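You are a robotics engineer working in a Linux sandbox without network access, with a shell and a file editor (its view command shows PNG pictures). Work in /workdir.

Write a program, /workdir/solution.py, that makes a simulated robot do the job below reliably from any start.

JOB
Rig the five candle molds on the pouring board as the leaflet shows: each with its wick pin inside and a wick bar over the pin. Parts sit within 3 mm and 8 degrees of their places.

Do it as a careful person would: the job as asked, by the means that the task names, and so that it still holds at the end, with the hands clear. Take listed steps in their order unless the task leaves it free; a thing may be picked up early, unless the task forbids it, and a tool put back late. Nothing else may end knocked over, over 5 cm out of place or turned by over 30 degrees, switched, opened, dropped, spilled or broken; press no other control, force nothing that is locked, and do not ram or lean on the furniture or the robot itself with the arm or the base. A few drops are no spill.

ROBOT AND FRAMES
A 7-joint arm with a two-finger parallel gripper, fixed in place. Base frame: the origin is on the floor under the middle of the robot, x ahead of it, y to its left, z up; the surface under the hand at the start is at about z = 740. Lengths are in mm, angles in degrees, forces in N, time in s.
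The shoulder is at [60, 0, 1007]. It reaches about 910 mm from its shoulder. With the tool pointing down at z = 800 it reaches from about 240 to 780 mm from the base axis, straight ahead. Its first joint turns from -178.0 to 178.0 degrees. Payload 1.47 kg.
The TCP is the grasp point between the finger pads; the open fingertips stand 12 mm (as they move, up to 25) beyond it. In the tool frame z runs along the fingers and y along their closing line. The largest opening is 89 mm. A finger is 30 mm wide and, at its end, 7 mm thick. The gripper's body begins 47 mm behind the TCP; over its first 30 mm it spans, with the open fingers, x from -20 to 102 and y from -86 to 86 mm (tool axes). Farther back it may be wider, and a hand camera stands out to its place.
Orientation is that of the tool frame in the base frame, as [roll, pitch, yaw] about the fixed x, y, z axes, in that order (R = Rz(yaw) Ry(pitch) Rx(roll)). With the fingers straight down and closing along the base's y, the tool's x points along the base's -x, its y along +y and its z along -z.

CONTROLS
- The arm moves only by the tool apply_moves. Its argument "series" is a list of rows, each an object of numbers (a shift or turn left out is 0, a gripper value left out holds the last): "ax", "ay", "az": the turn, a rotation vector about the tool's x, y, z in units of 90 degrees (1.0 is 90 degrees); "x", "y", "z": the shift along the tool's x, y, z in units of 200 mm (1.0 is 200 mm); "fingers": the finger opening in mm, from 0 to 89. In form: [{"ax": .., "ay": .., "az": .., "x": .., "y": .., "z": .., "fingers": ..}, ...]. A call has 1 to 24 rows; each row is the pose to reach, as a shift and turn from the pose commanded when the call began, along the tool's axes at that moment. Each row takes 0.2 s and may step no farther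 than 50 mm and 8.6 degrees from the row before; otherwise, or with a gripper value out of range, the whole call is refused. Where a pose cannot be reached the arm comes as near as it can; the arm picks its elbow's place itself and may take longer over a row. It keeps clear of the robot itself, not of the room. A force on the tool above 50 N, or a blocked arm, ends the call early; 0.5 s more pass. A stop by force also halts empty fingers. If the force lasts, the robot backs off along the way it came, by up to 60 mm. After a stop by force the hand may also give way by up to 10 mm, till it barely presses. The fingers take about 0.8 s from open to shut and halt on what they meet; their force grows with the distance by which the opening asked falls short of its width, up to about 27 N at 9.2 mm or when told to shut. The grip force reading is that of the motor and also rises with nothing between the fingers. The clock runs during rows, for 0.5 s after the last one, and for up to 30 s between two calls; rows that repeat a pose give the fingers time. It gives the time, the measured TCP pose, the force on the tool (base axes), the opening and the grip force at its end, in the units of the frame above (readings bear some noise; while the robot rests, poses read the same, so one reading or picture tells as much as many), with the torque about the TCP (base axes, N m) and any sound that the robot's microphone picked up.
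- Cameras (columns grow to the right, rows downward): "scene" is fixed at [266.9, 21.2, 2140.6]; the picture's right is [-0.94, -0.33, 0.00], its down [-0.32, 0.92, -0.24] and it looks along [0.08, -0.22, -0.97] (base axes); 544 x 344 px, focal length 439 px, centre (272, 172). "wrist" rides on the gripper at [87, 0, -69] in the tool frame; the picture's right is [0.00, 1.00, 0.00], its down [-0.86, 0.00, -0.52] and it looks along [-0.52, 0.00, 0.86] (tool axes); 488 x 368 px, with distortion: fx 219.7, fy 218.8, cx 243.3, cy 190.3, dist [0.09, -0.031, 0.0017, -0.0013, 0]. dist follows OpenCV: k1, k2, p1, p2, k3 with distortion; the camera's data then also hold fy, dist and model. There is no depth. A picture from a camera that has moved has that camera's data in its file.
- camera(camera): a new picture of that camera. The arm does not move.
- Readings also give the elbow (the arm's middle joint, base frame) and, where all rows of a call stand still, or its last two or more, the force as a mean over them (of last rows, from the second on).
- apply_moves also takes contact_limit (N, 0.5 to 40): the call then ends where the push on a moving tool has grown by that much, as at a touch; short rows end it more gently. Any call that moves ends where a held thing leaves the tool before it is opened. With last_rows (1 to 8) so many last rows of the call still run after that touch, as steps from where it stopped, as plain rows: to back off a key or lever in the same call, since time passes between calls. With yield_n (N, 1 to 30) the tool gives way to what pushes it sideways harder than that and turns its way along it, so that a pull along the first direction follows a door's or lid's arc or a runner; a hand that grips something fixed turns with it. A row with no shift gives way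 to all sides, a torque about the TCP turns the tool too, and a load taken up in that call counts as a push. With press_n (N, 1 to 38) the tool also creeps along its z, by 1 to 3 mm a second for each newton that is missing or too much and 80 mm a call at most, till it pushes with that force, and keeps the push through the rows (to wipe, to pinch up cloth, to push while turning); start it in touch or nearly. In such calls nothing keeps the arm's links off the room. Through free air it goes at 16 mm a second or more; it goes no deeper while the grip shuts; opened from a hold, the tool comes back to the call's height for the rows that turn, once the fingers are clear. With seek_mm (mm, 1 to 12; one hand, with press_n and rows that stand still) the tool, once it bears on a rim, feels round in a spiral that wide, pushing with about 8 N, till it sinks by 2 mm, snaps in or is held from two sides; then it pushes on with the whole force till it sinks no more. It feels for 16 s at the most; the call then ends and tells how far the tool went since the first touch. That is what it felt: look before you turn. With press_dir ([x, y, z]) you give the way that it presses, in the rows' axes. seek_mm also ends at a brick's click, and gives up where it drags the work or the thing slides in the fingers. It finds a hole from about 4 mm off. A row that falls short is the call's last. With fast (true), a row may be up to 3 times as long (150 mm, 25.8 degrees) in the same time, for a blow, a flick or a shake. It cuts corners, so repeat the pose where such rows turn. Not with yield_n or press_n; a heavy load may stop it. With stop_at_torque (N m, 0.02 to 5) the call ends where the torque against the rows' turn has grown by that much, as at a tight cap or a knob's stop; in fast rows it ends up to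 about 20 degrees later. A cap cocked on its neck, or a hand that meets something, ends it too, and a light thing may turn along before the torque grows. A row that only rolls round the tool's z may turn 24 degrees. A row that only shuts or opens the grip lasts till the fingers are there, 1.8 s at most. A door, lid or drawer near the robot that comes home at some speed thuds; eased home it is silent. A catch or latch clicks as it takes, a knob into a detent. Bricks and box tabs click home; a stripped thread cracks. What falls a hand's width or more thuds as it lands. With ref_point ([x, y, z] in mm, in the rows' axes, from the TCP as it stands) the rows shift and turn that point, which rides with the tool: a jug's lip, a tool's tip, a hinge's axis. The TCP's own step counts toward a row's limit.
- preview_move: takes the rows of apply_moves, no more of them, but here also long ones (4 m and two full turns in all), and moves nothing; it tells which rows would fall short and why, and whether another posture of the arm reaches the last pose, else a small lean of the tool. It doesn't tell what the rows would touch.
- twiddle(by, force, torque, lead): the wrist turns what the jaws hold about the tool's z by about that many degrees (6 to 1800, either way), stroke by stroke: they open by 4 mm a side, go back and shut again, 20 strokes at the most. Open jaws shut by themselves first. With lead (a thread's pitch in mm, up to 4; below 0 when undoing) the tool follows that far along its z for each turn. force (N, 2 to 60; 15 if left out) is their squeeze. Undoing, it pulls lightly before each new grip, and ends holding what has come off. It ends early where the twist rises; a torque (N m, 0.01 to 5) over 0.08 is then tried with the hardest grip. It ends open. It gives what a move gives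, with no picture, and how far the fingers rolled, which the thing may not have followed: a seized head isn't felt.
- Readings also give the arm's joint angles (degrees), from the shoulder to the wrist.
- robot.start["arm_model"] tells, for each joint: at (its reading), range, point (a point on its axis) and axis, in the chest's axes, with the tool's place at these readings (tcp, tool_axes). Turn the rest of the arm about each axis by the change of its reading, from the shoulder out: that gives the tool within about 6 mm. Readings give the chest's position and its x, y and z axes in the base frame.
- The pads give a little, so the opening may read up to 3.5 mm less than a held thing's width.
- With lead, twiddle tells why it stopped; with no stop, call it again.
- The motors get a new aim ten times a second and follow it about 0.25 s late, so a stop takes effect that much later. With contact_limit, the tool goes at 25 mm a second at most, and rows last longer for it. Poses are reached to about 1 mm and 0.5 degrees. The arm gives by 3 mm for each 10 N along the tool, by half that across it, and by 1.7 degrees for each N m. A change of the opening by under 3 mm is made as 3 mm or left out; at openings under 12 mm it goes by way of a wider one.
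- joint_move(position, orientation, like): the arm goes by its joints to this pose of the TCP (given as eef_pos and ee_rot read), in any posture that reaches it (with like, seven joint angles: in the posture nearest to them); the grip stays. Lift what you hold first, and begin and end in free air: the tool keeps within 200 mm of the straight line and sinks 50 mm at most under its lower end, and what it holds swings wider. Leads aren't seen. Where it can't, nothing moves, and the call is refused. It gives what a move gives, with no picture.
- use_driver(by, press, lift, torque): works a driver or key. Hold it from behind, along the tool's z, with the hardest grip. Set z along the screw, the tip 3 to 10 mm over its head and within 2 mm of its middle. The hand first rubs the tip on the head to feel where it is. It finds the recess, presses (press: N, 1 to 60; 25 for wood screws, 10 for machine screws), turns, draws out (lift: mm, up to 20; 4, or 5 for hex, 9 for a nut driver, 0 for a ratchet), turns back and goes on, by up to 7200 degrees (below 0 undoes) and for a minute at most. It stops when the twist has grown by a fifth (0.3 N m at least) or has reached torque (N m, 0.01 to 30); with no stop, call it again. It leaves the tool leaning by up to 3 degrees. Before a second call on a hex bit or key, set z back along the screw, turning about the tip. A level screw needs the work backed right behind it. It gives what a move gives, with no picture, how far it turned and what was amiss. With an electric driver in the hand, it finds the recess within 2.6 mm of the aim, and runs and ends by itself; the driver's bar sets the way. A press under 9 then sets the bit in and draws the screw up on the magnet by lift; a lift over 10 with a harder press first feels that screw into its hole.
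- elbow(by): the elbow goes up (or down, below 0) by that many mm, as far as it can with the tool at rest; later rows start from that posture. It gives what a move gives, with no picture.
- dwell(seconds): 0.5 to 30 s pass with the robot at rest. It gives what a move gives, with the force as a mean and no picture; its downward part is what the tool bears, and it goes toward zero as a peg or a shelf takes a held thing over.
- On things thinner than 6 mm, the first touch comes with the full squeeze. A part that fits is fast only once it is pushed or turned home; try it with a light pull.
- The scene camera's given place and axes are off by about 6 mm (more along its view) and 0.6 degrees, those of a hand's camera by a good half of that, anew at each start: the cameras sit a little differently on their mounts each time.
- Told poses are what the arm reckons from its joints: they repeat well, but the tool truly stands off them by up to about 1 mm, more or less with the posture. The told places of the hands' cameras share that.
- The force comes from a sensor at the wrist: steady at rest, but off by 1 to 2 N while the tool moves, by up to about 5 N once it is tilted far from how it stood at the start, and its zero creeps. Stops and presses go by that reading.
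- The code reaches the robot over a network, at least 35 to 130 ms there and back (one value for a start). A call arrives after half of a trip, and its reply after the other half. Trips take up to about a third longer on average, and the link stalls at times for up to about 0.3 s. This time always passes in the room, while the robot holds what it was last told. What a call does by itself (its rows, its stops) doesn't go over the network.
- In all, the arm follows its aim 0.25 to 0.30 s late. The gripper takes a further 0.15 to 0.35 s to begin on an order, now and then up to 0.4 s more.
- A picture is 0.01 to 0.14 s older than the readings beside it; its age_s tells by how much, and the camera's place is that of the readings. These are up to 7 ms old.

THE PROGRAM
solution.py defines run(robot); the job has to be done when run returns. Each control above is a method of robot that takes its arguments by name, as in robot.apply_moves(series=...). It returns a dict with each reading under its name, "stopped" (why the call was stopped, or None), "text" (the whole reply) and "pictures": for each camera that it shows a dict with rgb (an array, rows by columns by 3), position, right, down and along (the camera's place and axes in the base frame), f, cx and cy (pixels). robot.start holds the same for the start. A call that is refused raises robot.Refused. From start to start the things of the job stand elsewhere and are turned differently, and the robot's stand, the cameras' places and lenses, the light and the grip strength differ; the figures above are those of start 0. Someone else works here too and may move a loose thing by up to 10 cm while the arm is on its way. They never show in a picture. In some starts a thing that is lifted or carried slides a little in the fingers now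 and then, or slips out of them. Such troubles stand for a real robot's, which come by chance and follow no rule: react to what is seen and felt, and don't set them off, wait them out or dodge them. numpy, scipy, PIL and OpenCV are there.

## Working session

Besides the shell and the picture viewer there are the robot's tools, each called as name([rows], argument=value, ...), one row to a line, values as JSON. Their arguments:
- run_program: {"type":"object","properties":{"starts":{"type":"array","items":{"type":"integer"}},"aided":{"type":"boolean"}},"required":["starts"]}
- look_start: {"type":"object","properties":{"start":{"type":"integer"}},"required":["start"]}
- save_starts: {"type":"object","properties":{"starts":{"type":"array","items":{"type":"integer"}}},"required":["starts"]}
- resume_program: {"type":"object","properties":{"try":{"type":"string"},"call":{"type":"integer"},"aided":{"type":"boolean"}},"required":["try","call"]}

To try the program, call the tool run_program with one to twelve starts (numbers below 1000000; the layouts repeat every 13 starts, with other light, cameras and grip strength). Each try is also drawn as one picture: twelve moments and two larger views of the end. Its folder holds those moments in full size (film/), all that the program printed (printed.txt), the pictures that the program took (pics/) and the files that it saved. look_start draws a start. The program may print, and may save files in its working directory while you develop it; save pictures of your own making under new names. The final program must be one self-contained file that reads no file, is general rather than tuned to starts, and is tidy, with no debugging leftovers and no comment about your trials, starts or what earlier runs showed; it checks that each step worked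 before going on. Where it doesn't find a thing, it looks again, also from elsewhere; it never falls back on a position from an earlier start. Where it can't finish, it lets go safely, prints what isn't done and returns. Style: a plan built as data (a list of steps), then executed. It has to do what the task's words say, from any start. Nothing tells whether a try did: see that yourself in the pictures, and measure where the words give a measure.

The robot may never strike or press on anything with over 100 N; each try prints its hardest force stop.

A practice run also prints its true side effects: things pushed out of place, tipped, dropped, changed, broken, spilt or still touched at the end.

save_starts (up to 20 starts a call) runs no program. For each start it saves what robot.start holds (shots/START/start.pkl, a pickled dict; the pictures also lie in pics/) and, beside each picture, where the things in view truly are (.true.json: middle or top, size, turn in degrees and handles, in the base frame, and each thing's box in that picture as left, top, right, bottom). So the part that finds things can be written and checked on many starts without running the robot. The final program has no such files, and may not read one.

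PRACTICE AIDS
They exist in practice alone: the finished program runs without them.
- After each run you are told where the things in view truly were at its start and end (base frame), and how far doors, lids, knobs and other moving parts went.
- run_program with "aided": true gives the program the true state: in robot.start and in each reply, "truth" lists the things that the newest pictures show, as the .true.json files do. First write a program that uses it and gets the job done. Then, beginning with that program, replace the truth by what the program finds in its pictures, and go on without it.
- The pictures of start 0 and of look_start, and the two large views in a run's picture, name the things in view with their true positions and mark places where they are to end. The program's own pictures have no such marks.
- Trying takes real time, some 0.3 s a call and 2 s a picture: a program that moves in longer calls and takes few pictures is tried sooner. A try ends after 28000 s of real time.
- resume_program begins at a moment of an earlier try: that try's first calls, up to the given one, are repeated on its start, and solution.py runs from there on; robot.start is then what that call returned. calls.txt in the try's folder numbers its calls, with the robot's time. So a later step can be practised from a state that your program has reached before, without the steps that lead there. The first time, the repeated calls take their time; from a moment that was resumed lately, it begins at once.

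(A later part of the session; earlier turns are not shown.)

View /workdir/v/a.png

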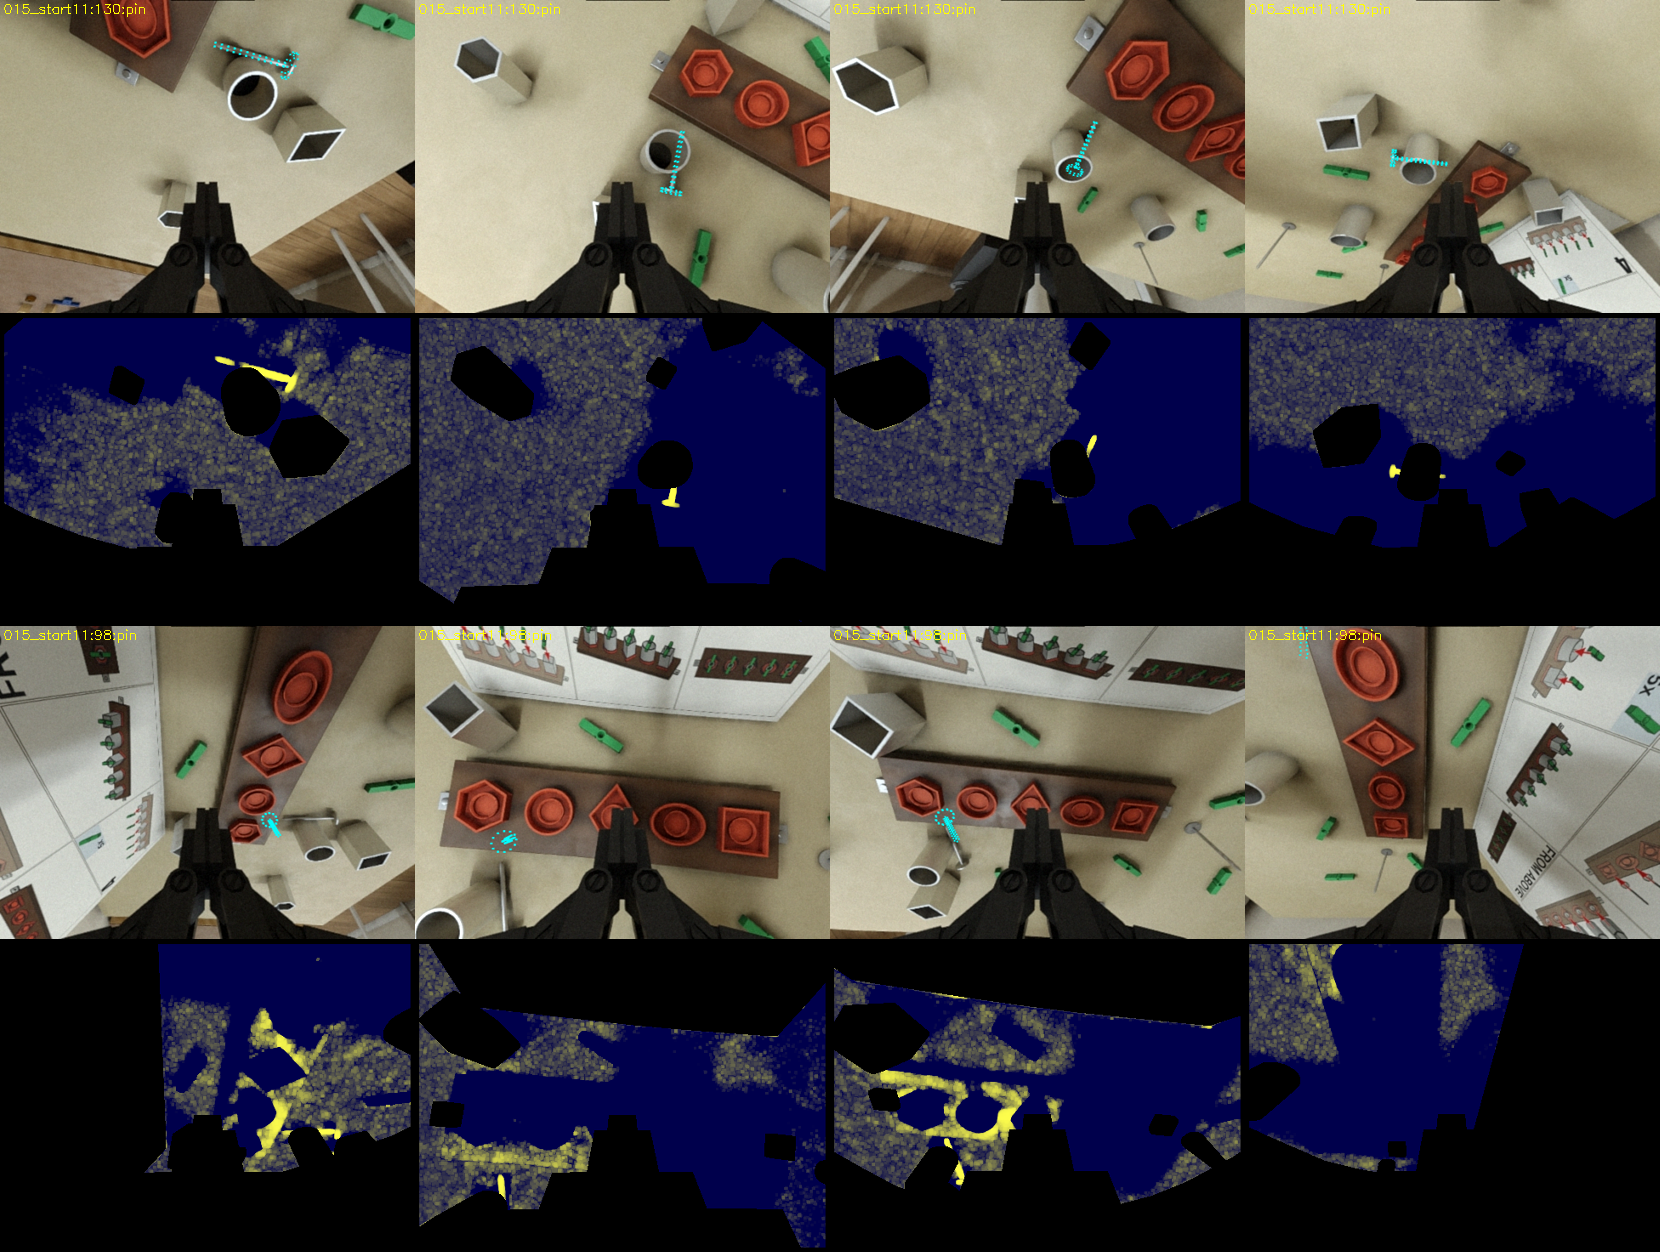

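```bash
cd /workdir && wc -l src/*.py && cat src/a_geom.py src/b_view.py
```

```text
  203 src/a_geom.py
  206 src/b_view.py
  178 src/c_find.py
  169 src/c_loc.py
  140 src/d_arm.py
  216 src/e_bench.py
  250 src/f_plan.py
  361 src/g_job.py
   37 src/x_drop.py
   15 src/x_sing.py
   22 src/x_survey.py
   19 src/x_wind.py
   77 src/z_dev.py
 1893 total
"""Rig five candle molds on the pouring board: pins, then molds, then bars.

Poses are 4 x 4 matrices in mm; angles are in degrees. The frame of a part has its origin in the
middle of its underside. The frame of the board lies on the table under the middle seat, with x
along the row of seats.
"""
from collections import Counter, namedtuple
from contextlib import suppress
from functools import lru_cache, partial
from itertools import product

import cv2
import numpy as np
from scipy.spatial.transform import Rotation

# ------------------------------------------------------------------------------------------------
# Sizes
# ------------------------------------------------------------------------------------------------

TABLE_ABOUT = 740.0
SEATS = {"square": -160.0, "oval": -80.0, "diamond": 0.0, "round": 80.0, "hexagon": 160.0}
BOARD_HALF, BOARD_TOP = (210.0, 55.0), 18.0
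SEAT_FLOOR, RING_TOP, SEAT_TOP, RING_RADIUS = 21.0, 25.7, 31.0, 16.1
LEAFLET_HALF, LEAFLET_HEIGHT, LEAFLET_DEPTH, LEAFLET_LEAN = 210.0, 265.0, 193.0, 28.0
WORK_AREA = ((-600.0, -320.0), (600.0, 405.0))
PIN_HEIGHT, DISC_RADIUS, DISC_TOP, SHAFT_RADIUS = 88.0, 13.0, 4.0, 2.5
MOLD_HEIGHT, WALL = 65.0, 3.0
BAR_HALF, BAR_SIDE, HUB_RADIUS = 33.7, 12.0, 7.5
POLYGONS = {"square": (22.0, (0, 90, 180, 270)),            # half width, directions of the faces
            "hexagon": (23.0, (0, 60, 120, 180, 240, 300)),
            "diamond": (20.5, (36, 144, 216, 324))}
ELLIPSES = {"round": (24.0, 24.0), "oval": (28.5, 21.0)}
SYMMETRY = {"square": 90, "hexagon": 60, "diamond": 180, "oval": 180, "bar": 180,
            "round": 0, "pin": 0}
BITE = 12.0
UP = np.array([0.0, 0.0, 1.0])
DOWNWARD = np.diag([1.0, -1.0, -1.0])


# ------------------------------------------------------------------------------------------------
# Geometry
# ------------------------------------------------------------------------------------------------

def pose(position=(0, 0, 0), axes=np.eye(3)):
    matrix = np.eye(4)
    matrix[:3, :3], matrix[:3, 3] = axes, position
    return matrix


def turn(vector):
    return cv2.Rodrigues(np.radians(np.asarray(vector, float)))[0]


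def twist_pose(six):
    return pose(six[:3], turn(six[3:]))


def level(x, y, z, yaw=0.0):
    return pose((x, y, z), turn(UP * yaw))


def leaning(yaw, lean):
    """Axes of a tool that points down, has its camera toward yaw, and leans that way."""
    return turn(UP * yaw) @ turn([0, -lean, 0]) @ DOWNWARD


def shifted(matrix, by):
    return pose(by) @ matrix


def inverse(matrix):
    return pose(-matrix[:3, :3].T @ matrix[:3, 3], matrix[:3, :3].T)


def apply(matrix, points):
    return np.asarray(points) @ matrix[:3, :3].T + matrix[:3, 3]


def unit(vector):
    return vector / np.maximum(np.linalg.norm(vector, axis=-1, keepdims=True), 1e-9)


def heading(degrees):
    angle = np.radians(degrees)
    return np.stack([np.cos(angle), np.sin(angle), 0 * angle], axis=-1)


def bearing(vector):
    return np.degrees(np.arctan2(vector[1], vector[0]))


def angle_between(a, b):
    return np.degrees(np.arccos(np.clip(unit(a) @ unit(b), -1, 1)))


def wrap(angle, period=360.0):
    return (angle + period / 2) % period - period / 2


def box_corners(low, high):
    return np.array(list(product(*zip(low, high))), float)


def grid(low, high, step):
    axes = [np.linspace(a, b, int(abs(b - a) / step) + 1) for a, b in zip(low, high)]
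    return np.array(list(product(*axes)))


def ellipse(a, b, count):
    """Points and outward normals of an ellipse."""
    ring = heading(np.arange(count) * 360.0 / count)
    return ring * [a, b, 0], unit(ring * [b, a, 0])


def outline(shape, grow=0.0, count=60, span=0.8):
    """Points and outward normals of a mold's outer wall, moved outward by grow."""
    if shape in ELLIPSES:
        points, normals = ellipse(*ELLIPSES[shape], count)
        return points + grow * normals, normals
    half, directions = POLYGONS[shape]
    faces = heading(np.array(directions, float))
    before = np.roll(faces, 1, axis=0)
    corners = (half + grow) * (faces + before) / (1 + (faces * before).sum(1, keepdims=True))
    share = 0.5 + span * np.linspace(-0.5, 0.5, count // len(faces))[:, None, None]
    points = corners + share * (np.roll(corners, -1, axis=0) - corners)
    return points.transpose(1, 0, 2).reshape(-1, 3), np.repeat(faces, len(share), axis=0)


def bar_outline():
    """Points and outward normals of a bar's straight sides and ends."""
    along, over = np.r_[-31:-9:10j, 9:31:10j], np.linspace(-4, 4, 7)
    points, normals = [], []
    for side in (1, -1):
        points += [(x, side * BAR_SIDE / 2, 0) for x in along]
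        points += [(side * BAR_HALF, y, 0) for y in over]
        normals += [(0, side, 0)] * len(along) + [(side, 0, 0)] * len(over)
    return np.array(points), np.array(normals, float)


def layers(points, heights):
    return np.concatenate([points + UP * z for z in heights])


@lru_cache(maxsize=None)
def surface(kind):
    """Points a few mm apart all over a part."""
    if kind == "pin":
        return np.r_[layers(ellipse(DISC_RADIUS, DISC_RADIUS, 12)[0], [0, DISC_TOP]),
                     layers(ellipse(SHAFT_RADIUS, SHAFT_RADIUS, 4)[0], np.linspace(8, PIN_HEIGHT, 12))]
    if kind == "bar":
        sides = np.array(list(product(np.linspace(-BAR_HALF, BAR_HALF, 11), (-6, 6), (0,))))
        return layers(np.r_[sides, [[0, HUB_RADIUS, 0], [0, -HUB_RADIUS, 0]]], [0, BAR_SIDE])
    return layers(outline(kind, 0, 28, 1.0)[0], np.linspace(0, MOLD_HEIGHT, 7))


def height_of(kind):
    return {"pin": PIN_HEIGHT, "bar": BAR_SIDE}.get(kind, MOLD_HEIGHT)


def middle(kind, matrix):
    return apply(matrix, UP * height_of(kind) / 2)


def long_axis(kind):
    return 0 if kind == "bar" else 2


def tilt_of(kind, matrix):
    """How far a part is from upright. Molds and bars are the same either way up."""
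    tilt = angle_between(matrix[:3, 2], UP)
    return tilt if kind == "pin" else min(tilt, 180 - tilt)


def overlapping(kind, matrix, other_kind, other_matrix):
    """Whether two sightings lie too close together to be two parts."""
    cores = [apply(m, grid((-24, 0, 6), (24, 0, 6), 4) if k == "bar" else [UP * height_of(k) / 2])
             for k, m in ((kind, matrix), (other_kind, other_matrix))]
    room = sum({"pin": 9.0, "bar": 4.5}.get(k, 17.0) for k in (kind, other_kind))
    return np.linalg.norm((cores[0][:, None] - cores[1])[..., :2], axis=2).min() < room


def fingertip(opening):
    """How far the fingers stand beyond the TCP."""
    return np.sqrt(55.0 ** 2 - (opening / 2 - 8.6) ** 2) - 29.8


def finger_boxes(opening):
    """Pads, fingers and knuckles as (low, high) corners in the tool frame."""
    inner, tip = opening / 2, fingertip(opening)
    right = [((-16, inner, tip - 15), (16, inner + 7, tip)),
             ((-16, inner, tip - 50), (16, inner + 14, tip - 14)),
             ((-16, inner, tip - 62), (16, inner + 28, tip - 40)),
             ((-16, inner, tip - 95), (16, 53 + 0.37 * opening, tip - 54))]
    left = [((low[0], -high[1], low[2]), (high[0], -low[1], high[2])) for low, high in right]
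    return right + left


HAND_BOXES = [((-24, -52, -90), (24, 52, -43)),         # body
              ((-38, -52, -250), (38, 52, -85)),        # body and flange
              ((-56, -18, -122), (-24, 18, -76)),       # cable box
              ((30, -16, -125), (105, 16, -56))]        # camera on its stalk

HAND_CORNERS = np.concatenate([box_corners(*box) for box in HAND_BOXES])

# ------------------------------------------------------------------------------------------------
# Pictures and the fitting of known shapes to them
# ------------------------------------------------------------------------------------------------

# Points on edges, with the edge's direction and the direction from its bright side to its dark
# side. Where half is above zero the point lies on a bright stripe of that half width instead.
Edges = namedtuple("Edges", "points along across half")
Fit = namedtuple("Fit", "pose support seen")
BLUR = {"bar": 1.2}


def level_edges(points, normals, z, half=0.0):
    return Edges(points + UP * z, np.cross(UP, normals), normals, np.full(len(points), half))


def joined(*groups):
    return Edges(*(np.concatenate(field) for field in zip(*groups)))


def subset(edges, keep):
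    return Edges(*(field[keep] for field in edges))


def sample(image, pixels):
    """Interpolated values of an image at an array of pixel positions."""
    grid = pixels.reshape(len(pixels), -1, 2).astype(np.float32)
    values = cv2.remap(image, grid, None, cv2.INTER_LINEAR, borderMode=cv2.BORDER_CONSTANT)
    return values.reshape(pixels.shape[:-1] + image.shape[2:])


class View:
    """A picture, the pose of its camera, and which of its pixels the hand leaves free."""

    def __init__(self, picture, mount=np.eye(4), tool=None, opening=None):
        axes = np.c_[picture["right"], picture["down"], picture["along"]]
        self.told = pose(picture["position"], Rotation.from_matrix(axes).as_matrix())
        self.camera = self.told @ mount
        self.tool = tool
        self.focal = np.array([picture["f"], picture.get("fy", picture["f"])])
        self.centre = np.array([picture["cx"], picture["cy"]])
        self.distortion = picture.get("dist", np.zeros(5))
        self.rgb = cv2.GaussianBlur(picture["rgb"].astype(np.float32), (0, 0), 0.6)
        self.whole = np.zeros(self.rgb.shape[:2], np.float32)
        self.whole[4:-3, 3:-3] = 1
        self.free = self.whole.copy()
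        if tool is not None:
            for low, high in finger_boxes(opening):
                self.cover(self.free, apply(tool, box_corners(low, high)))
        self.channels = self.colour_channels()

    @property
    def eye(self):
        return self.camera[:3, 3]

    def colour_channels(self):
        """Tints against the table's colour, to find things by, and lights, to find edges by."""
        red, green, blue = np.moveaxis(self.rgb + 6, 2, 0)
        warm, yellow = np.log(red / green), np.log(green / blue)
        plain = (self.free > 0) & (green > 60) & (abs(warm - 0.12) < 0.2) & (yellow > 0.14)
        warmth, yellowness, light = (np.median(c[plain] if plain.any() else c)
                                     for c in (warm, yellow, red))
        return {"grey": warmth + yellowness - warm - yellow,
                "green": warmth - warm,
                "red": warm - warmth,
                "disc": np.maximum((blue * np.exp(warmth + yellowness) - red) / light, -0.3),
                "bar": (0.7 * green - red) / light,
                "rim": np.log(blue + 10),
                "seat": np.log(np.maximum(red - 0.5 * green, 0) + 20)}

    def project(self, points, camera=None):
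        """Pixels of points; what lies far outside the field of view lands outside the picture."""
        local = apply(inverse(self.camera if camera is None else camera), points)
        depth = np.maximum(local[..., 2], 0.6 * np.hypot(local[..., 0], local[..., 1]) + 1e-6)
        x, y = local[..., 0] / depth, local[..., 1] / depth
        k1, k2, p1, p2, k3 = self.distortion
        r2 = x * x + y * y
        radial = 1 + r2 * (k1 + r2 * (k2 + r2 * k3))
        bent = np.stack([x * radial + 2 * p1 * x * y + p2 * (r2 + 2 * x * x),
                         y * radial + 2 * p2 * x * y + p1 * (r2 + 2 * y * y)], axis=-1)
        return bent * self.focal + self.centre

    def sees(self, point):
        return sample(self.free, self.project(point)[None, None])[0, 0] > 0.5

    def cover(self, mask, points, value=0):
        """Paints the convex body of these points into a mask."""
        hull = cv2.convexHull(np.round(self.project(points)).astype(np.int32))
        cv2.fillConvexPoly(mask, hull, value)

    def find_edges(self, channel, edges, matrix, reach, free):
        """Where the picture shows each edge, within reach pixels of where the pose puts it."""
        pixels, ahead, aside = (self.project(apply(matrix, edges.points + step))
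                                for step in (0, 0.5 * edges.along, 0.5 * edges.across))
        along = unit(ahead - pixels)
        normal = along[:, ::-1] * [1, -1]
        scale = 2 * ((aside - pixels) * normal).sum(1)
        normal *= np.sign(scale)[:, None]
        half = np.where(edges.half > 0, np.maximum(edges.half * abs(scale), 0.8), 0)[:, None]
        steps = np.arange(-reach - 0.25, reach + 0.3, 0.25)

        def fall(offset):
            line = pixels[:, None] + (steps + offset)[..., None] * normal[:, None]
            return sum(sign * sample(self.channels[channel],
                                     line + (side * along - 0.7 * sign * normal)[:, None])
                       for side in (-0.8, 0.8) for sign in (1, -1)) / 2

        outer, inner = fall(half), -fall(-half)
        response = np.where(half > 0, np.minimum(outer, inner) + 0.25 * (outer + inner), outer)
        rows = np.arange(len(pixels))
        best = (response * (1 - 0.3 * (steps / reach) ** 2))[:, 1:-1].argmax(1) + 1
        left, peak, right = (response[rows, best + k] for k in (-1, 0, 1))
        nudge = np.clip((right - left) / np.maximum(2 * (2 * peak - left - right), 1e-6), -1, 1)
        found = pixels + (steps[best] + 0.25 * nudge)[:, None] * normal
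        ends = pixels[:, None] + ((half + 1.5) * [-1, 1])[..., None] * normal[:, None]
        seen = sample(free, ends).min(1) > 0.99
        sharp = seen & (peak > 0.035) & (peak > 0.97 * np.maximum(left, right))
        return found, normal, sharp, seen

    def fit(self, channel, model, start, spread, reaches=(3.0, 1.5, 1.0), free=None, about=None,
            change=np.zeros(6)):
        """Fits a pose to the picture's edges.

        model(eye) gives the edges that show from an eye in the thing's own frame. spread tells how
        far the pose may shift and turn from start, along the axes of the frame about; the search
        begins at change.
        """
        free = self.free if free is None else free
        about = start if about is None else about
        local = inverse(about) @ start

        def moved(six):
            return about @ twist_pose(six) @ local

        for reach in reaches:
            matrix = moved(change)
            edges = model(apply(inverse(matrix), self.eye))
            found, normal, sharp, seen = self.find_edges(channel, edges, matrix, reach, free)

            def misses(six):
                pixels = self.project(apply(moved(six), edges.points[sharp]))
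                return ((pixels - found[sharp]) * normal[sharp]).sum(1)

            if sharp.sum() < 6:
                return Fit(matrix, 0.0, seen.mean())
            change = solve(misses, change, spread, 0.3 * reach)
        support = np.exp(-(misses(change) / BLUR.get(channel, 0.7)) ** 2).sum() / seen.sum()
        return Fit(moved(change), support, seen.mean())


def solve(misses, values, spread, tolerance):
    """Robust least squares, with each value held toward zero by its spread."""
    spread = np.asarray(spread, float)
    basis = np.diag(spread)[spread > 0]
    scaled = values[spread > 0] / spread[spread > 0]
    for _ in range(3):
        miss = misses(scaled @ basis)
        slopes = np.array([misses(scaled @ basis + 1e-3 * row) - miss for row in basis]) / 1e-3
        weighted = slopes / (1 + (miss / tolerance) ** 2)
        scaled = scaled - np.linalg.solve(weighted @ slopes.T + np.eye(len(basis)),
                                          weighted @ miss + scaled)
    return scaled @ basis


class Plan:
    """A picture as seen from straight above on one level, over a rectangle of a frame."""

    def __init__(self, view, frame, z, low, high, step):
        self.step = step
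        x, y = np.meshgrid(np.arange(low[0], high[0], step), np.arange(low[1], high[1], step))
        self.points = apply(frame, np.stack([x, y, np.full(x.shape, z)], axis=-1))
        self.pixels = view.project(self.points)

    def of(self, image):
        return sample(image, self.pixels)

    def kernel(self, points):
        """Weights that average a plan over these points around each of its cells."""
        cells = points[:, :2] / self.step
        size = int(abs(cells).max()) + 2
        weights = np.zeros((2 * size + 1, 2 * size + 1), np.float32)
        np.add.at(weights, tuple(np.round(cells[:, ::-1] + size).astype(int).T), 1 / len(points))
        return weights

    def mean(self, image, points):
        return cv2.filter2D(image, -1, self.kernel(points), borderType=cv2.BORDER_CONSTANT)

    def spots(self, image, width):
        """How much brighter than their surroundings things narrower than width are."""
        size = 2 * int(width / 2 / self.step + 0.5) + 1
        shape = cv2.getStructuringElement(cv2.MORPH_ELLIPSE, (size, size))
        return cv2.morphologyEx(self.of(image), cv2.MORPH_TOPHAT, shape)

    def peaks(self, score, least, apart, most=12):
        score, cells = score.copy(), []
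        while len(cells) < most and score.max() > least:
            row, column = np.unravel_index(score.argmax(), score.shape)
            cells.append((row, column))
            cv2.circle(score, (int(column), int(row)), int(apart / self.step), -1e3, -1)
        return cells


def disc_points(inner, outer):
    x, y = (c.ravel() for c in np.meshgrid(*[np.arange(-outer, outer + 0.1, 0.75)] * 2))
    return np.c_[x, y, 0 * x][(np.hypot(x, y) >= inner) & (np.hypot(x, y) <= outer)]
```

```bash
cd /workdir && cat src/c_find.py src/c_loc.py
```

```text
# ------------------------------------------------------------------------------------------------
# Finding the board and the leaflet
# ------------------------------------------------------------------------------------------------

def seat_edges(shape):
    """The bright rim of a seat and the outside of the pin's ring, in the board's frame."""
    edges = joined(level_edges(*outline(shape, 3.4), SEAT_TOP, 1.35),
                   level_edges(*ellipse(RING_RADIUS, RING_RADIUS, 30), RING_TOP))
    return edges._replace(points=edges.points + [SEATS[shape], 0, 0])


BOARD_EDGES = joined(*(seat_edges(shape) for shape in SEATS))


def guess_board(view, centre, half, step):
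    """The share that shows of the best row of five red seats near a place, and its pose."""
    plan = Plan(view, level(*centre[:2], TABLE_ABOUT), RING_TOP, (-half,) * 2, (half,) * 2, step)
    red = plan.of((view.channels["red"] > 0.55) * view.free)
    seats = plan.mean(red, disc_points(0, 24)) - plan.mean(red, disc_points(40, 48))
    best = (-1.0, None)
    for yaw in range(0, 180, 2):
        score = plan.mean(seats, np.outer(list(SEATS.values()), heading(yaw)))
        if score.max() > best[0]:
            x, y, _ = plan.points.reshape(-1, 3)[score.argmax()]
            best = (score.max(), level(x, y, TABLE_ABOUT, yaw))
    return best


def fit_board(view, guess):
    """The board's pose in one picture, from a guess that may be 2 cm off."""
    rims = BOARD_EDGES.points[BOARD_EDGES.half > 0]
    fits = []
    for height in (-8, 0, 8):
        plan = Plan(view, shifted(guess, UP * height), SEAT_TOP, (-230, -70), (230, 70), 1.0)
        score = plan.mean(np.tanh(plan.spots(view.channels["seat"], 8) / 0.15), rims)
        near = (slice(45, -45), slice(205, -205))
        place = plan.points[near].reshape(-1, 3)[score[near].argmax()] - UP * SEAT_TOP
        fits.append(view.fit("seat", lambda eye: BOARD_EDGES, pose(place, guess[:3, :3]),
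                             (10, 10, 10, 0, 0, 3), (4, 2.5, 1.5, 1)))
    return max(fits, key=lambda fit: fit.support)


def calibrate(views, boards):
    """How the hand's camera truly sits and where the board is, from several views of the board."""
    sightings = []
    for view, board in zip(views, boards):
        found, normal, sharp, _ = view.find_edges("seat", BOARD_EDGES, board, 1.0, view.free)
        sightings.append((view, BOARD_EDGES.points[sharp], found[sharp], normal[sharp]))

    def misses(values):
        board, mount = boards[0] @ twist_pose(values[6:]), twist_pose(values[:6])
        return np.concatenate([((view.project(apply(board, points), view.told @ mount) - found)
                                * normal).sum(1) for view, points, found, normal in sightings])

    values = np.zeros(12)
    for tolerance in (10, 2, 0.5):
        values = solve(misses, values, (4, 4, 6, 0.5, 0.5, 0.5, 20, 20, 20, 0, 0, 3), tolerance)
    return twist_pose(values[:6]), boards[0] @ twist_pose(values[6:])


def find_leaflet(views, board):
    """The frame of the leaflet: the middle of its foot line, with y toward the board."""
    total, weight = 0.0, 1e-6
    for view in views:
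        plan = Plan(view, board, 0, (-520, -300), (520, -60), 3.0)
        total = total + plan.of(np.clip(view.channels["grey"], 0, 0.2) * view.free)
        weight = weight + plan.of(view.free)
    pale = (total / weight).astype(np.float32)
    foot = np.outer(np.linspace(-1, 1, 60), [LEAFLET_HALF, 0, 0])
    best = (-1.0, None)
    for yaw in range(-16, 17, 2):
        behind, before = (plan.mean(pale, apply(level(0, 0, 0, yaw), foot + [0, y, 0]))
                          for y in (-6, 6))
        score = behind - before
        if score.max() > best[0]:
            place = plan.points.reshape(-1, 3)[score.argmax()]
            best = (score.max(), pose(place, board[:3, :3] @ turn(UP * yaw)))
    return best[1] if best[0] > 0.06 else None


# ------------------------------------------------------------------------------------------------
# Finding the parts
# ------------------------------------------------------------------------------------------------

def silhouette(points, normals, height, eye):
    """The outline of a low prism: its foot on the side of the eye, its top on the far side."""
    facing = ((eye - points) * normals).sum(1) > 0
    return level_edges(points + np.outer(~facing, UP * height), normals, 0.0)


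def part_model(kind):
    """The colour channel in which a part shows best, and its edges as seen from an eye."""
    if kind == "pin":
        return "disc", lambda eye: level_edges(*ellipse(DISC_RADIUS, DISC_RADIUS, 48), DISC_TOP)
    if kind == "bar":
        return "bar", lambda eye: silhouette(*bar_outline(), BAR_SIDE, eye)
    return "rim", lambda eye: level_edges(*outline(kind, -WALL / 2), MOLD_HEIGHT, WALL / 2)


def fit_standing(view, kind, guess, free):
    """Refines the pose of a part that stands level, at about the guessed height."""
    spread = (5, 5, 0.4, 0, 0, 10 if SYMMETRY[kind] else 0)
    return view.fit(*part_model(kind), guess, spread, (4.0, 3.0, 1.5, 1.2), free)


def pin_guesses(view, plan, free):
    usable = plan.of(free * (view.rgb[..., 1] > 30) * (view.channels["green"] < 0.25)) > 0.99
    grey = np.minimum(plan.spots(np.maximum(view.channels["grey"], -0.2), 40), 0.25) * usable
    score = plan.mean(grey, disc_points(4, 11)) - plan.mean(grey, disc_points(16, 19))
    return [("pin", cell, 0) for cell in plan.peaks(score, 0.07, 18)]


def bar_guesses(view, plan, free):
    green = plan.of((view.channels["green"] > 0.35) * free)
    yaws = np.arange(0, 180, 7.5)
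    body = grid((-32, -4, 0), (32, 4, 0), 1.0)
    points, normals = bar_outline()
    around = np.r_[points + 4 * normals, *[(points + 3 * normals)[normals[:, 0] != 0]] * 2]
    scores = np.array([plan.mean(green, body @ turn(UP * -yaw))
                       - plan.mean(green, around @ turn(UP * -yaw)) for yaw in yaws])
    return [("bar", cell, yaws[scores[(..., *cell)].argmax()])
            for cell in plan.peaks(scores.max(0), 0.4, 22)]


def mold_guesses(view, plan, free):
    usable = plan.of(free * (abs(view.channels["red"]) < 0.3)) > 0.5
    stripes = np.tanh(plan.spots(view.channels["rim"], 8) / 0.15) * usable
    guesses = []
    for kind in SEATS:
        yaws = np.arange(0, SYMMETRY[kind] or 1, 7.5)
        rim = outline(kind, -WALL / 2, 120, 0.95)[0]
        scores = np.array([plan.mean(stripes, rim @ turn(UP * -yaw)) for yaw in yaws])
        guesses += [(kind, cell, yaws[scores[(..., *cell)].argmax()])
                    for cell in plan.peaks(scores.max(0), 0.42, 30, most=4)]
    return guesses


def find_standing(view, frame, low, high, free, bare):
    """All level parts that show in a rectangle of a frame, as (kind, fit).

    free marks the pixels in which a part may show, bare those in which the table may show.
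    """
    found, bare = [], bare.copy()
    for guesses, z, mask, least in ((mold_guesses, MOLD_HEIGHT, free, 0.55),
                                    (bar_guesses, 0.7 * BAR_SIDE, free, 0.45),
                                    (pin_guesses, DISC_TOP, bare, 0.4)):
        plan = Plan(view, frame, z, low, high, 1.5)
        fits = [(kind, fit_standing(view, kind, pose(plan.points[cell] - UP * z,
                                                     frame[:3, :3] @ turn(UP * yaw)), mask))
                for kind, cell, yaw in guesses(view, plan, mask)]
        for kind, fit in sorted(fits, key=lambda item: -item[1].support * item[1].seen):
            if fit.support > least and fit.seen > 0.7 and not any(
                    overlapping(kind, fit.pose, other, known.pose) for other, known in found):
                found.append((kind, fit))
                if kind in SEATS:
                    view.cover(bare, apply(fit.pose, surface(kind)))
    return found


def fit_held(view, kind, expected):
    """The pose of a held part, which may have slid or tipped in the fingers since it was taken."""
    channel, model = part_model(kind)
    if kind in SEATS:
        points, normals = outline(kind)
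        rim = model(None)

        def model(eye):
            facing = (unit((eye - points) * [1, 1, 0]) * normals).sum(1) > 0.3
            return joined(rim, subset(level_edges(points, normals, 0.0), facing))

    pads = apply(view.tool, UP * (fingertip(17.0) - BITE))
    about = level(*pads, bearing(view.tool[:3, 1]) + 90)
    spread = (0.8, 0.7, 8, 0.3, 0.8, 0) if kind == "pin" else (1.5, 0.7, 6, 0.3, 2.0, 2.0)
    free = view.free if kind == "pin" else view.whole
    fits = [view.fit(channel, model, expected, spread, (3.0, 2.0, 1.2), free, about, -drop * np.eye(6)[2])
            for drop in np.arange(0, min(height_of(kind), 30), 3.0)]
    return max(fits, key=lambda fit: fit.support)


def hole_shows(view, matrix):
    """Whether the upper face of a bar in this pose has the hole in it."""
    green = view.rgb[..., 1] - view.rgb[..., 0]
    flanks = np.r_[grid((-27, 0, 0), (-12, 0, 0), 3), grid((12, 0, 0), (27, 0, 0), 3)]
    hole, flank = (sample(green, view.project(apply(matrix, points + UP * BAR_SIDE))[None])
                   for points in (disc_points(0, 2.3), flanks))
    return np.percentile(hole, 30) < 0.75 * np.median(flank)


# ------------------------------------------------------------------------------------------------
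# Finding a part that has fallen, however it lies
# ------------------------------------------------------------------------------------------------

# Rounds of the search: poses kept, variations of each, their size in mm, blur in pixels.
SEARCH_ROUNDS = ([(40, 20, 7.0, 3.0)] * 4 + [(24, 24, 4.0, 2.0)] * 6
                 + [(10, 40, 2.0, 1.2)] * 8 + [(3, 60, 0.8, 0.7)] * 10)


def prism(points, bottom, top, smooth=False, hollow=False):
    """Samples of the faces and of the edges of a prism over a convex outline.

    A row of faces holds point, normal and area. A row of edges holds point, direction, the normals
    of the two faces that meet there, length, and whether the edge shows only as an outline.
    """
    faces, edges = [], []
    sides = np.roll(points, -1, axis=0) - points
    normals = np.cross(unit(sides), UP)
    count = int((top - bottom) / 13) + 1
    rise = (top - bottom) / count
    for corner, side, normal, before in zip(points, sides, normals, np.roll(normals, 1, axis=0)):
        pieces = int(np.linalg.norm(side) / 13) + 1
        length = np.linalg.norm(side) / pieces
        feet = corner + np.outer(np.arange(pieces) + 0.5, side) / pieces
        for z in bottom + rise * (np.arange(count) + 0.5):
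            edges.append([*corner + UP * z, *UP, *normal, *before, rise, smooth])
            faces += [[*foot + UP * z, *normal, length * rise] for foot in feet]
        for foot, (z, end) in product(feet, ((bottom, -UP), (top, UP))):
            depth = WALL if hollow else 0.7 * foot @ normal
            edges.append([*foot + UP * z, *unit(side), *normal, *end, length, False])
            faces.append([*foot + UP * z - normal * depth / 2, *end, length * depth * (1 + hollow)])
    return np.array(faces), np.array(edges)


@lru_cache(maxsize=None)
def solid(kind):
    """The faces and edges of a part, about its middle."""
    half = height_of(kind) / 2
    if kind == "pin":
        ring = ellipse(1, 1, 12)[0]
        prisms = [prism(ring * DISC_RADIUS, -half, DISC_TOP - half, True),
                  prism(ring * SHAFT_RADIUS, DISC_TOP - half, half - 2, True)]
    elif kind == "bar":
        corners = np.array([[1, 1, 0], [-1, 1, 0], [-1, -1, 0], [1, -1, 0]])
        prisms = [prism(corners * [BAR_HALF, half, 0], -half, half)]
    elif kind in ELLIPSES:
        prisms = [prism(ellipse(*ELLIPSES[kind], 16)[0], -half, half, True, True)]
    else:
        corners = outline(kind, 0, 2 * len(POLYGONS[kind][1]), 1.0)[0][::2]
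        prisms = [prism(corners, -half, half, False, True)]
    return [np.concatenate(rows) for rows in zip(*prisms)]


class Clues:
    """Where the free pixels of a picture show the colour of a kind of part, and sharp edges."""

    def __init__(self, view, kind, free):
        self.view, self.kind = view, kind
        grey, green = view.channels["grey"], view.channels["green"]
        if kind == "bar":
            tint = np.clip((green - 0.2) / 0.25, 0, 1)
        else:
            size, scale = (15, 0.08) if kind == "pin" else (101, 0.14)
            plain = np.maximum(grey, 0) * (cv2.dilate(green, np.ones((5, 5))) < 0.3)
            spots = cv2.morphologyEx(plain, cv2.MORPH_TOPHAT, np.ones((size, size)))
            tint = np.tanh(spots / scale) * (view.rgb[..., 1] > 30)
        self.colour = np.dstack([cv2.dilate(tint, np.ones((3, 3))), free]).astype(np.float32)
        lights = np.dstack([np.log(view.rgb + 15), 0.7 * grey]).astype(np.float32)
        dx, dy = cv2.Sobel(lights, -1, 1, 0) / 8, cv2.Sobel(lights, -1, 0, 1) / 8
        xx, yy, xy = (dx * dx).sum(2), (dy * dy).sum(2), (dx * dy).sum(2)
        scale = np.sqrt((xx + yy + 1e-6) * (cv2.GaussianBlur(xx + yy, (0, 0), 2.5) + 0.03 ** 2))
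        maps = np.dstack([tint - 0.3, (yy - xx) / scale, -2 * xy / scale]) * free[..., None]
        self.maps = {blur: cv2.GaussianBlur(maps.astype(np.float32), (0, 0), blur)
                     for *_, blur in set(SEARCH_ROUNDS)}

    def rate(self, centres, axes, blur):
        """How well each of many poses fits the colour and the edges, and whether it is in view."""
        (faces, edges), maps = solid(self.kind), self.maps[blur]

        def pixels(points):
            return self.view.project(centres[:, None] + points @ axes.transpose(0, 2, 1))

        sight = unit((self.view.eye - centres)[:, None] @ axes)[:, 0]
        facing = sight @ faces[:, 3:6].T
        area = np.maximum(facing, 0) * faces[:, 6] / faces[:, 6].sum() * 4
        if self.kind != "bar":
            # Bare metal is grey only where it mirrors the ceiling.
            skyward = (2 * facing * (axes[:, 2] @ faces[:, 3:6].T)
                       - (sight * axes[:, 2]).sum(1, keepdims=True))
            area *= 2 * np.clip(2 * skyward, 0, 1)
        score = (area * sample(maps, pixels(faces[:, :3]))[..., 0]).sum(1)
        if blur < 3:
            one, other = sight @ edges[:, 6:9].T > 0, sight @ edges[:, 9:12].T > 0
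            length = np.where(edges[:, 13] > 0, one ^ other, one | other) * edges[:, 12]
            here = pixels(edges[:, :3])
            x, y = np.moveaxis(unit(pixels(edges[:, :3] + edges[:, 3:6]) - here), -1, 0)
            grain = sample(maps, here)
            sharp = grain[..., 1] * (x * x - y * y) + grain[..., 2] * 2 * x * y
            score += 1.5 * (length * sharp).sum(1) / length.sum(1)
        return score, sample(self.view.free, pixels(np.zeros((1, 3))))[:, 0]


def random_poses(clues, centre, count, random):
    """Centres and axes of poses in which a part touches a point that has its colour in all views."""
    cells = centre + np.moveaxis(np.mgrid[-260:261:4.0, -260:261:4.0, 3:112:4.0], 0, -1)
    tints, seen = np.moveaxis([sample(each.colour, each.view.project(cells)) for each in clues], -1, 0)
    odds = (seen * np.log((tints + 0.03) / 0.35)).sum(0, dtype=float)
    chance = (np.exp(2.5 * odds) * (seen.sum(0) > 1.5)).ravel() + 1e-12
    points = random.choice(cells.reshape(-1, 3), count, p=chance / chance.sum())
    angles = random.uniform(0, 360, (count, 3))
    angles[:, 1] = random.normal(random.choice([0, 90, 90], count), random.choice([4, 15, 60], count))
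    axes = Rotation.from_euler("ZYZ", angles, degrees=True).as_matrix()
    spots = random.choice(solid(clues[0].kind)[0], count)
    upper = np.where((axes[:, 2] * spots[:, 3:6]).sum(1, keepdims=True) < 0, -1, 1)
    return points - (axes @ (upper * spots[:, :3])[..., None])[..., 0], axes


def locate(clues, centre):
    """The pose of a part that fits the clues best, around a point of the table, and its score."""
    kind, random = clues[0].kind, np.random.default_rng(0)
    half = UP * height_of(kind) / 2

    def rate(centres, axes, blur):
        resting = centre[2] - 1 - (axes[:, 2] @ (surface(kind) - half).T).min(1)
        centres[:, 2] = np.maximum(centres[:, 2], resting)
        scores, seen = np.moveaxis([each.rate(centres, axes, blur) for each in clues], 1, 0)
        # The best picture is left out: a sheen in one of them may look like a part.
        return (scores.sum(0) - scores.max(0)) / np.maximum(seen.sum(0) - 1, 2)

    centres, axes = random_poses(clues, centre, 12000, random)
    scores = np.concatenate([rate(*batch, 3.0)
                             for batch in zip(np.split(centres, 6), np.split(axes, 6))])
    for keep, tries, size, blur in SEARCH_ROUNDS:
        order, count = np.argsort(-scores)[:keep].repeat(tries), keep * tries
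        sizes = size * random.uniform(0.1, 1.3, (count, 1))
        sizes[::tries] = 0
        spins = 1.5 * sizes * random.normal(size=(count, 3))
        spins[3::4, long_axis(kind)] = random.uniform(-180, 180, count // 4)
        centres = centres[order] + 0.7 * sizes * random.normal(size=(count, 3))
        axes = axes[order] @ Rotation.from_rotvec(spins, degrees=True).as_matrix()
        axes[2::tries] = axes[2::tries] @ DOWNWARD
        scores = rate(centres, axes, blur)
        best = scores.reshape(keep, tries).argmax(1) + np.arange(keep) * tries
        centres, axes, scores = centres[best], axes[best], scores[best]
    best = scores.argmax()
    return pose(centres[best] - axes[best] @ half, axes[best]), scores[best]


def rolled_bar(views, matrix):
    """The pose of a bar, rolled about its length so that the hole is where the pictures show it."""
    axis = pose(UP * BAR_SIDE / 2)
    rolls = [matrix @ axis @ twist_pose([0, 0, 0, roll, 0, 0]) @ inverse(axis)
             for roll in (0, 90, 180, 270)]
    upward, sideways = sorted(rolls, key=lambda rolled: -rolled[2, 2])[:2]
    top = apply(upward, UP * BAR_SIDE)
    holes = [hole_shows(view, upward) for view in views
             if view.sees(top) and angle_between(view.eye - top, upward[:3, 2]) < 45]
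    return upward if sum(holes) >= len(holes) / 2 else sideways
```

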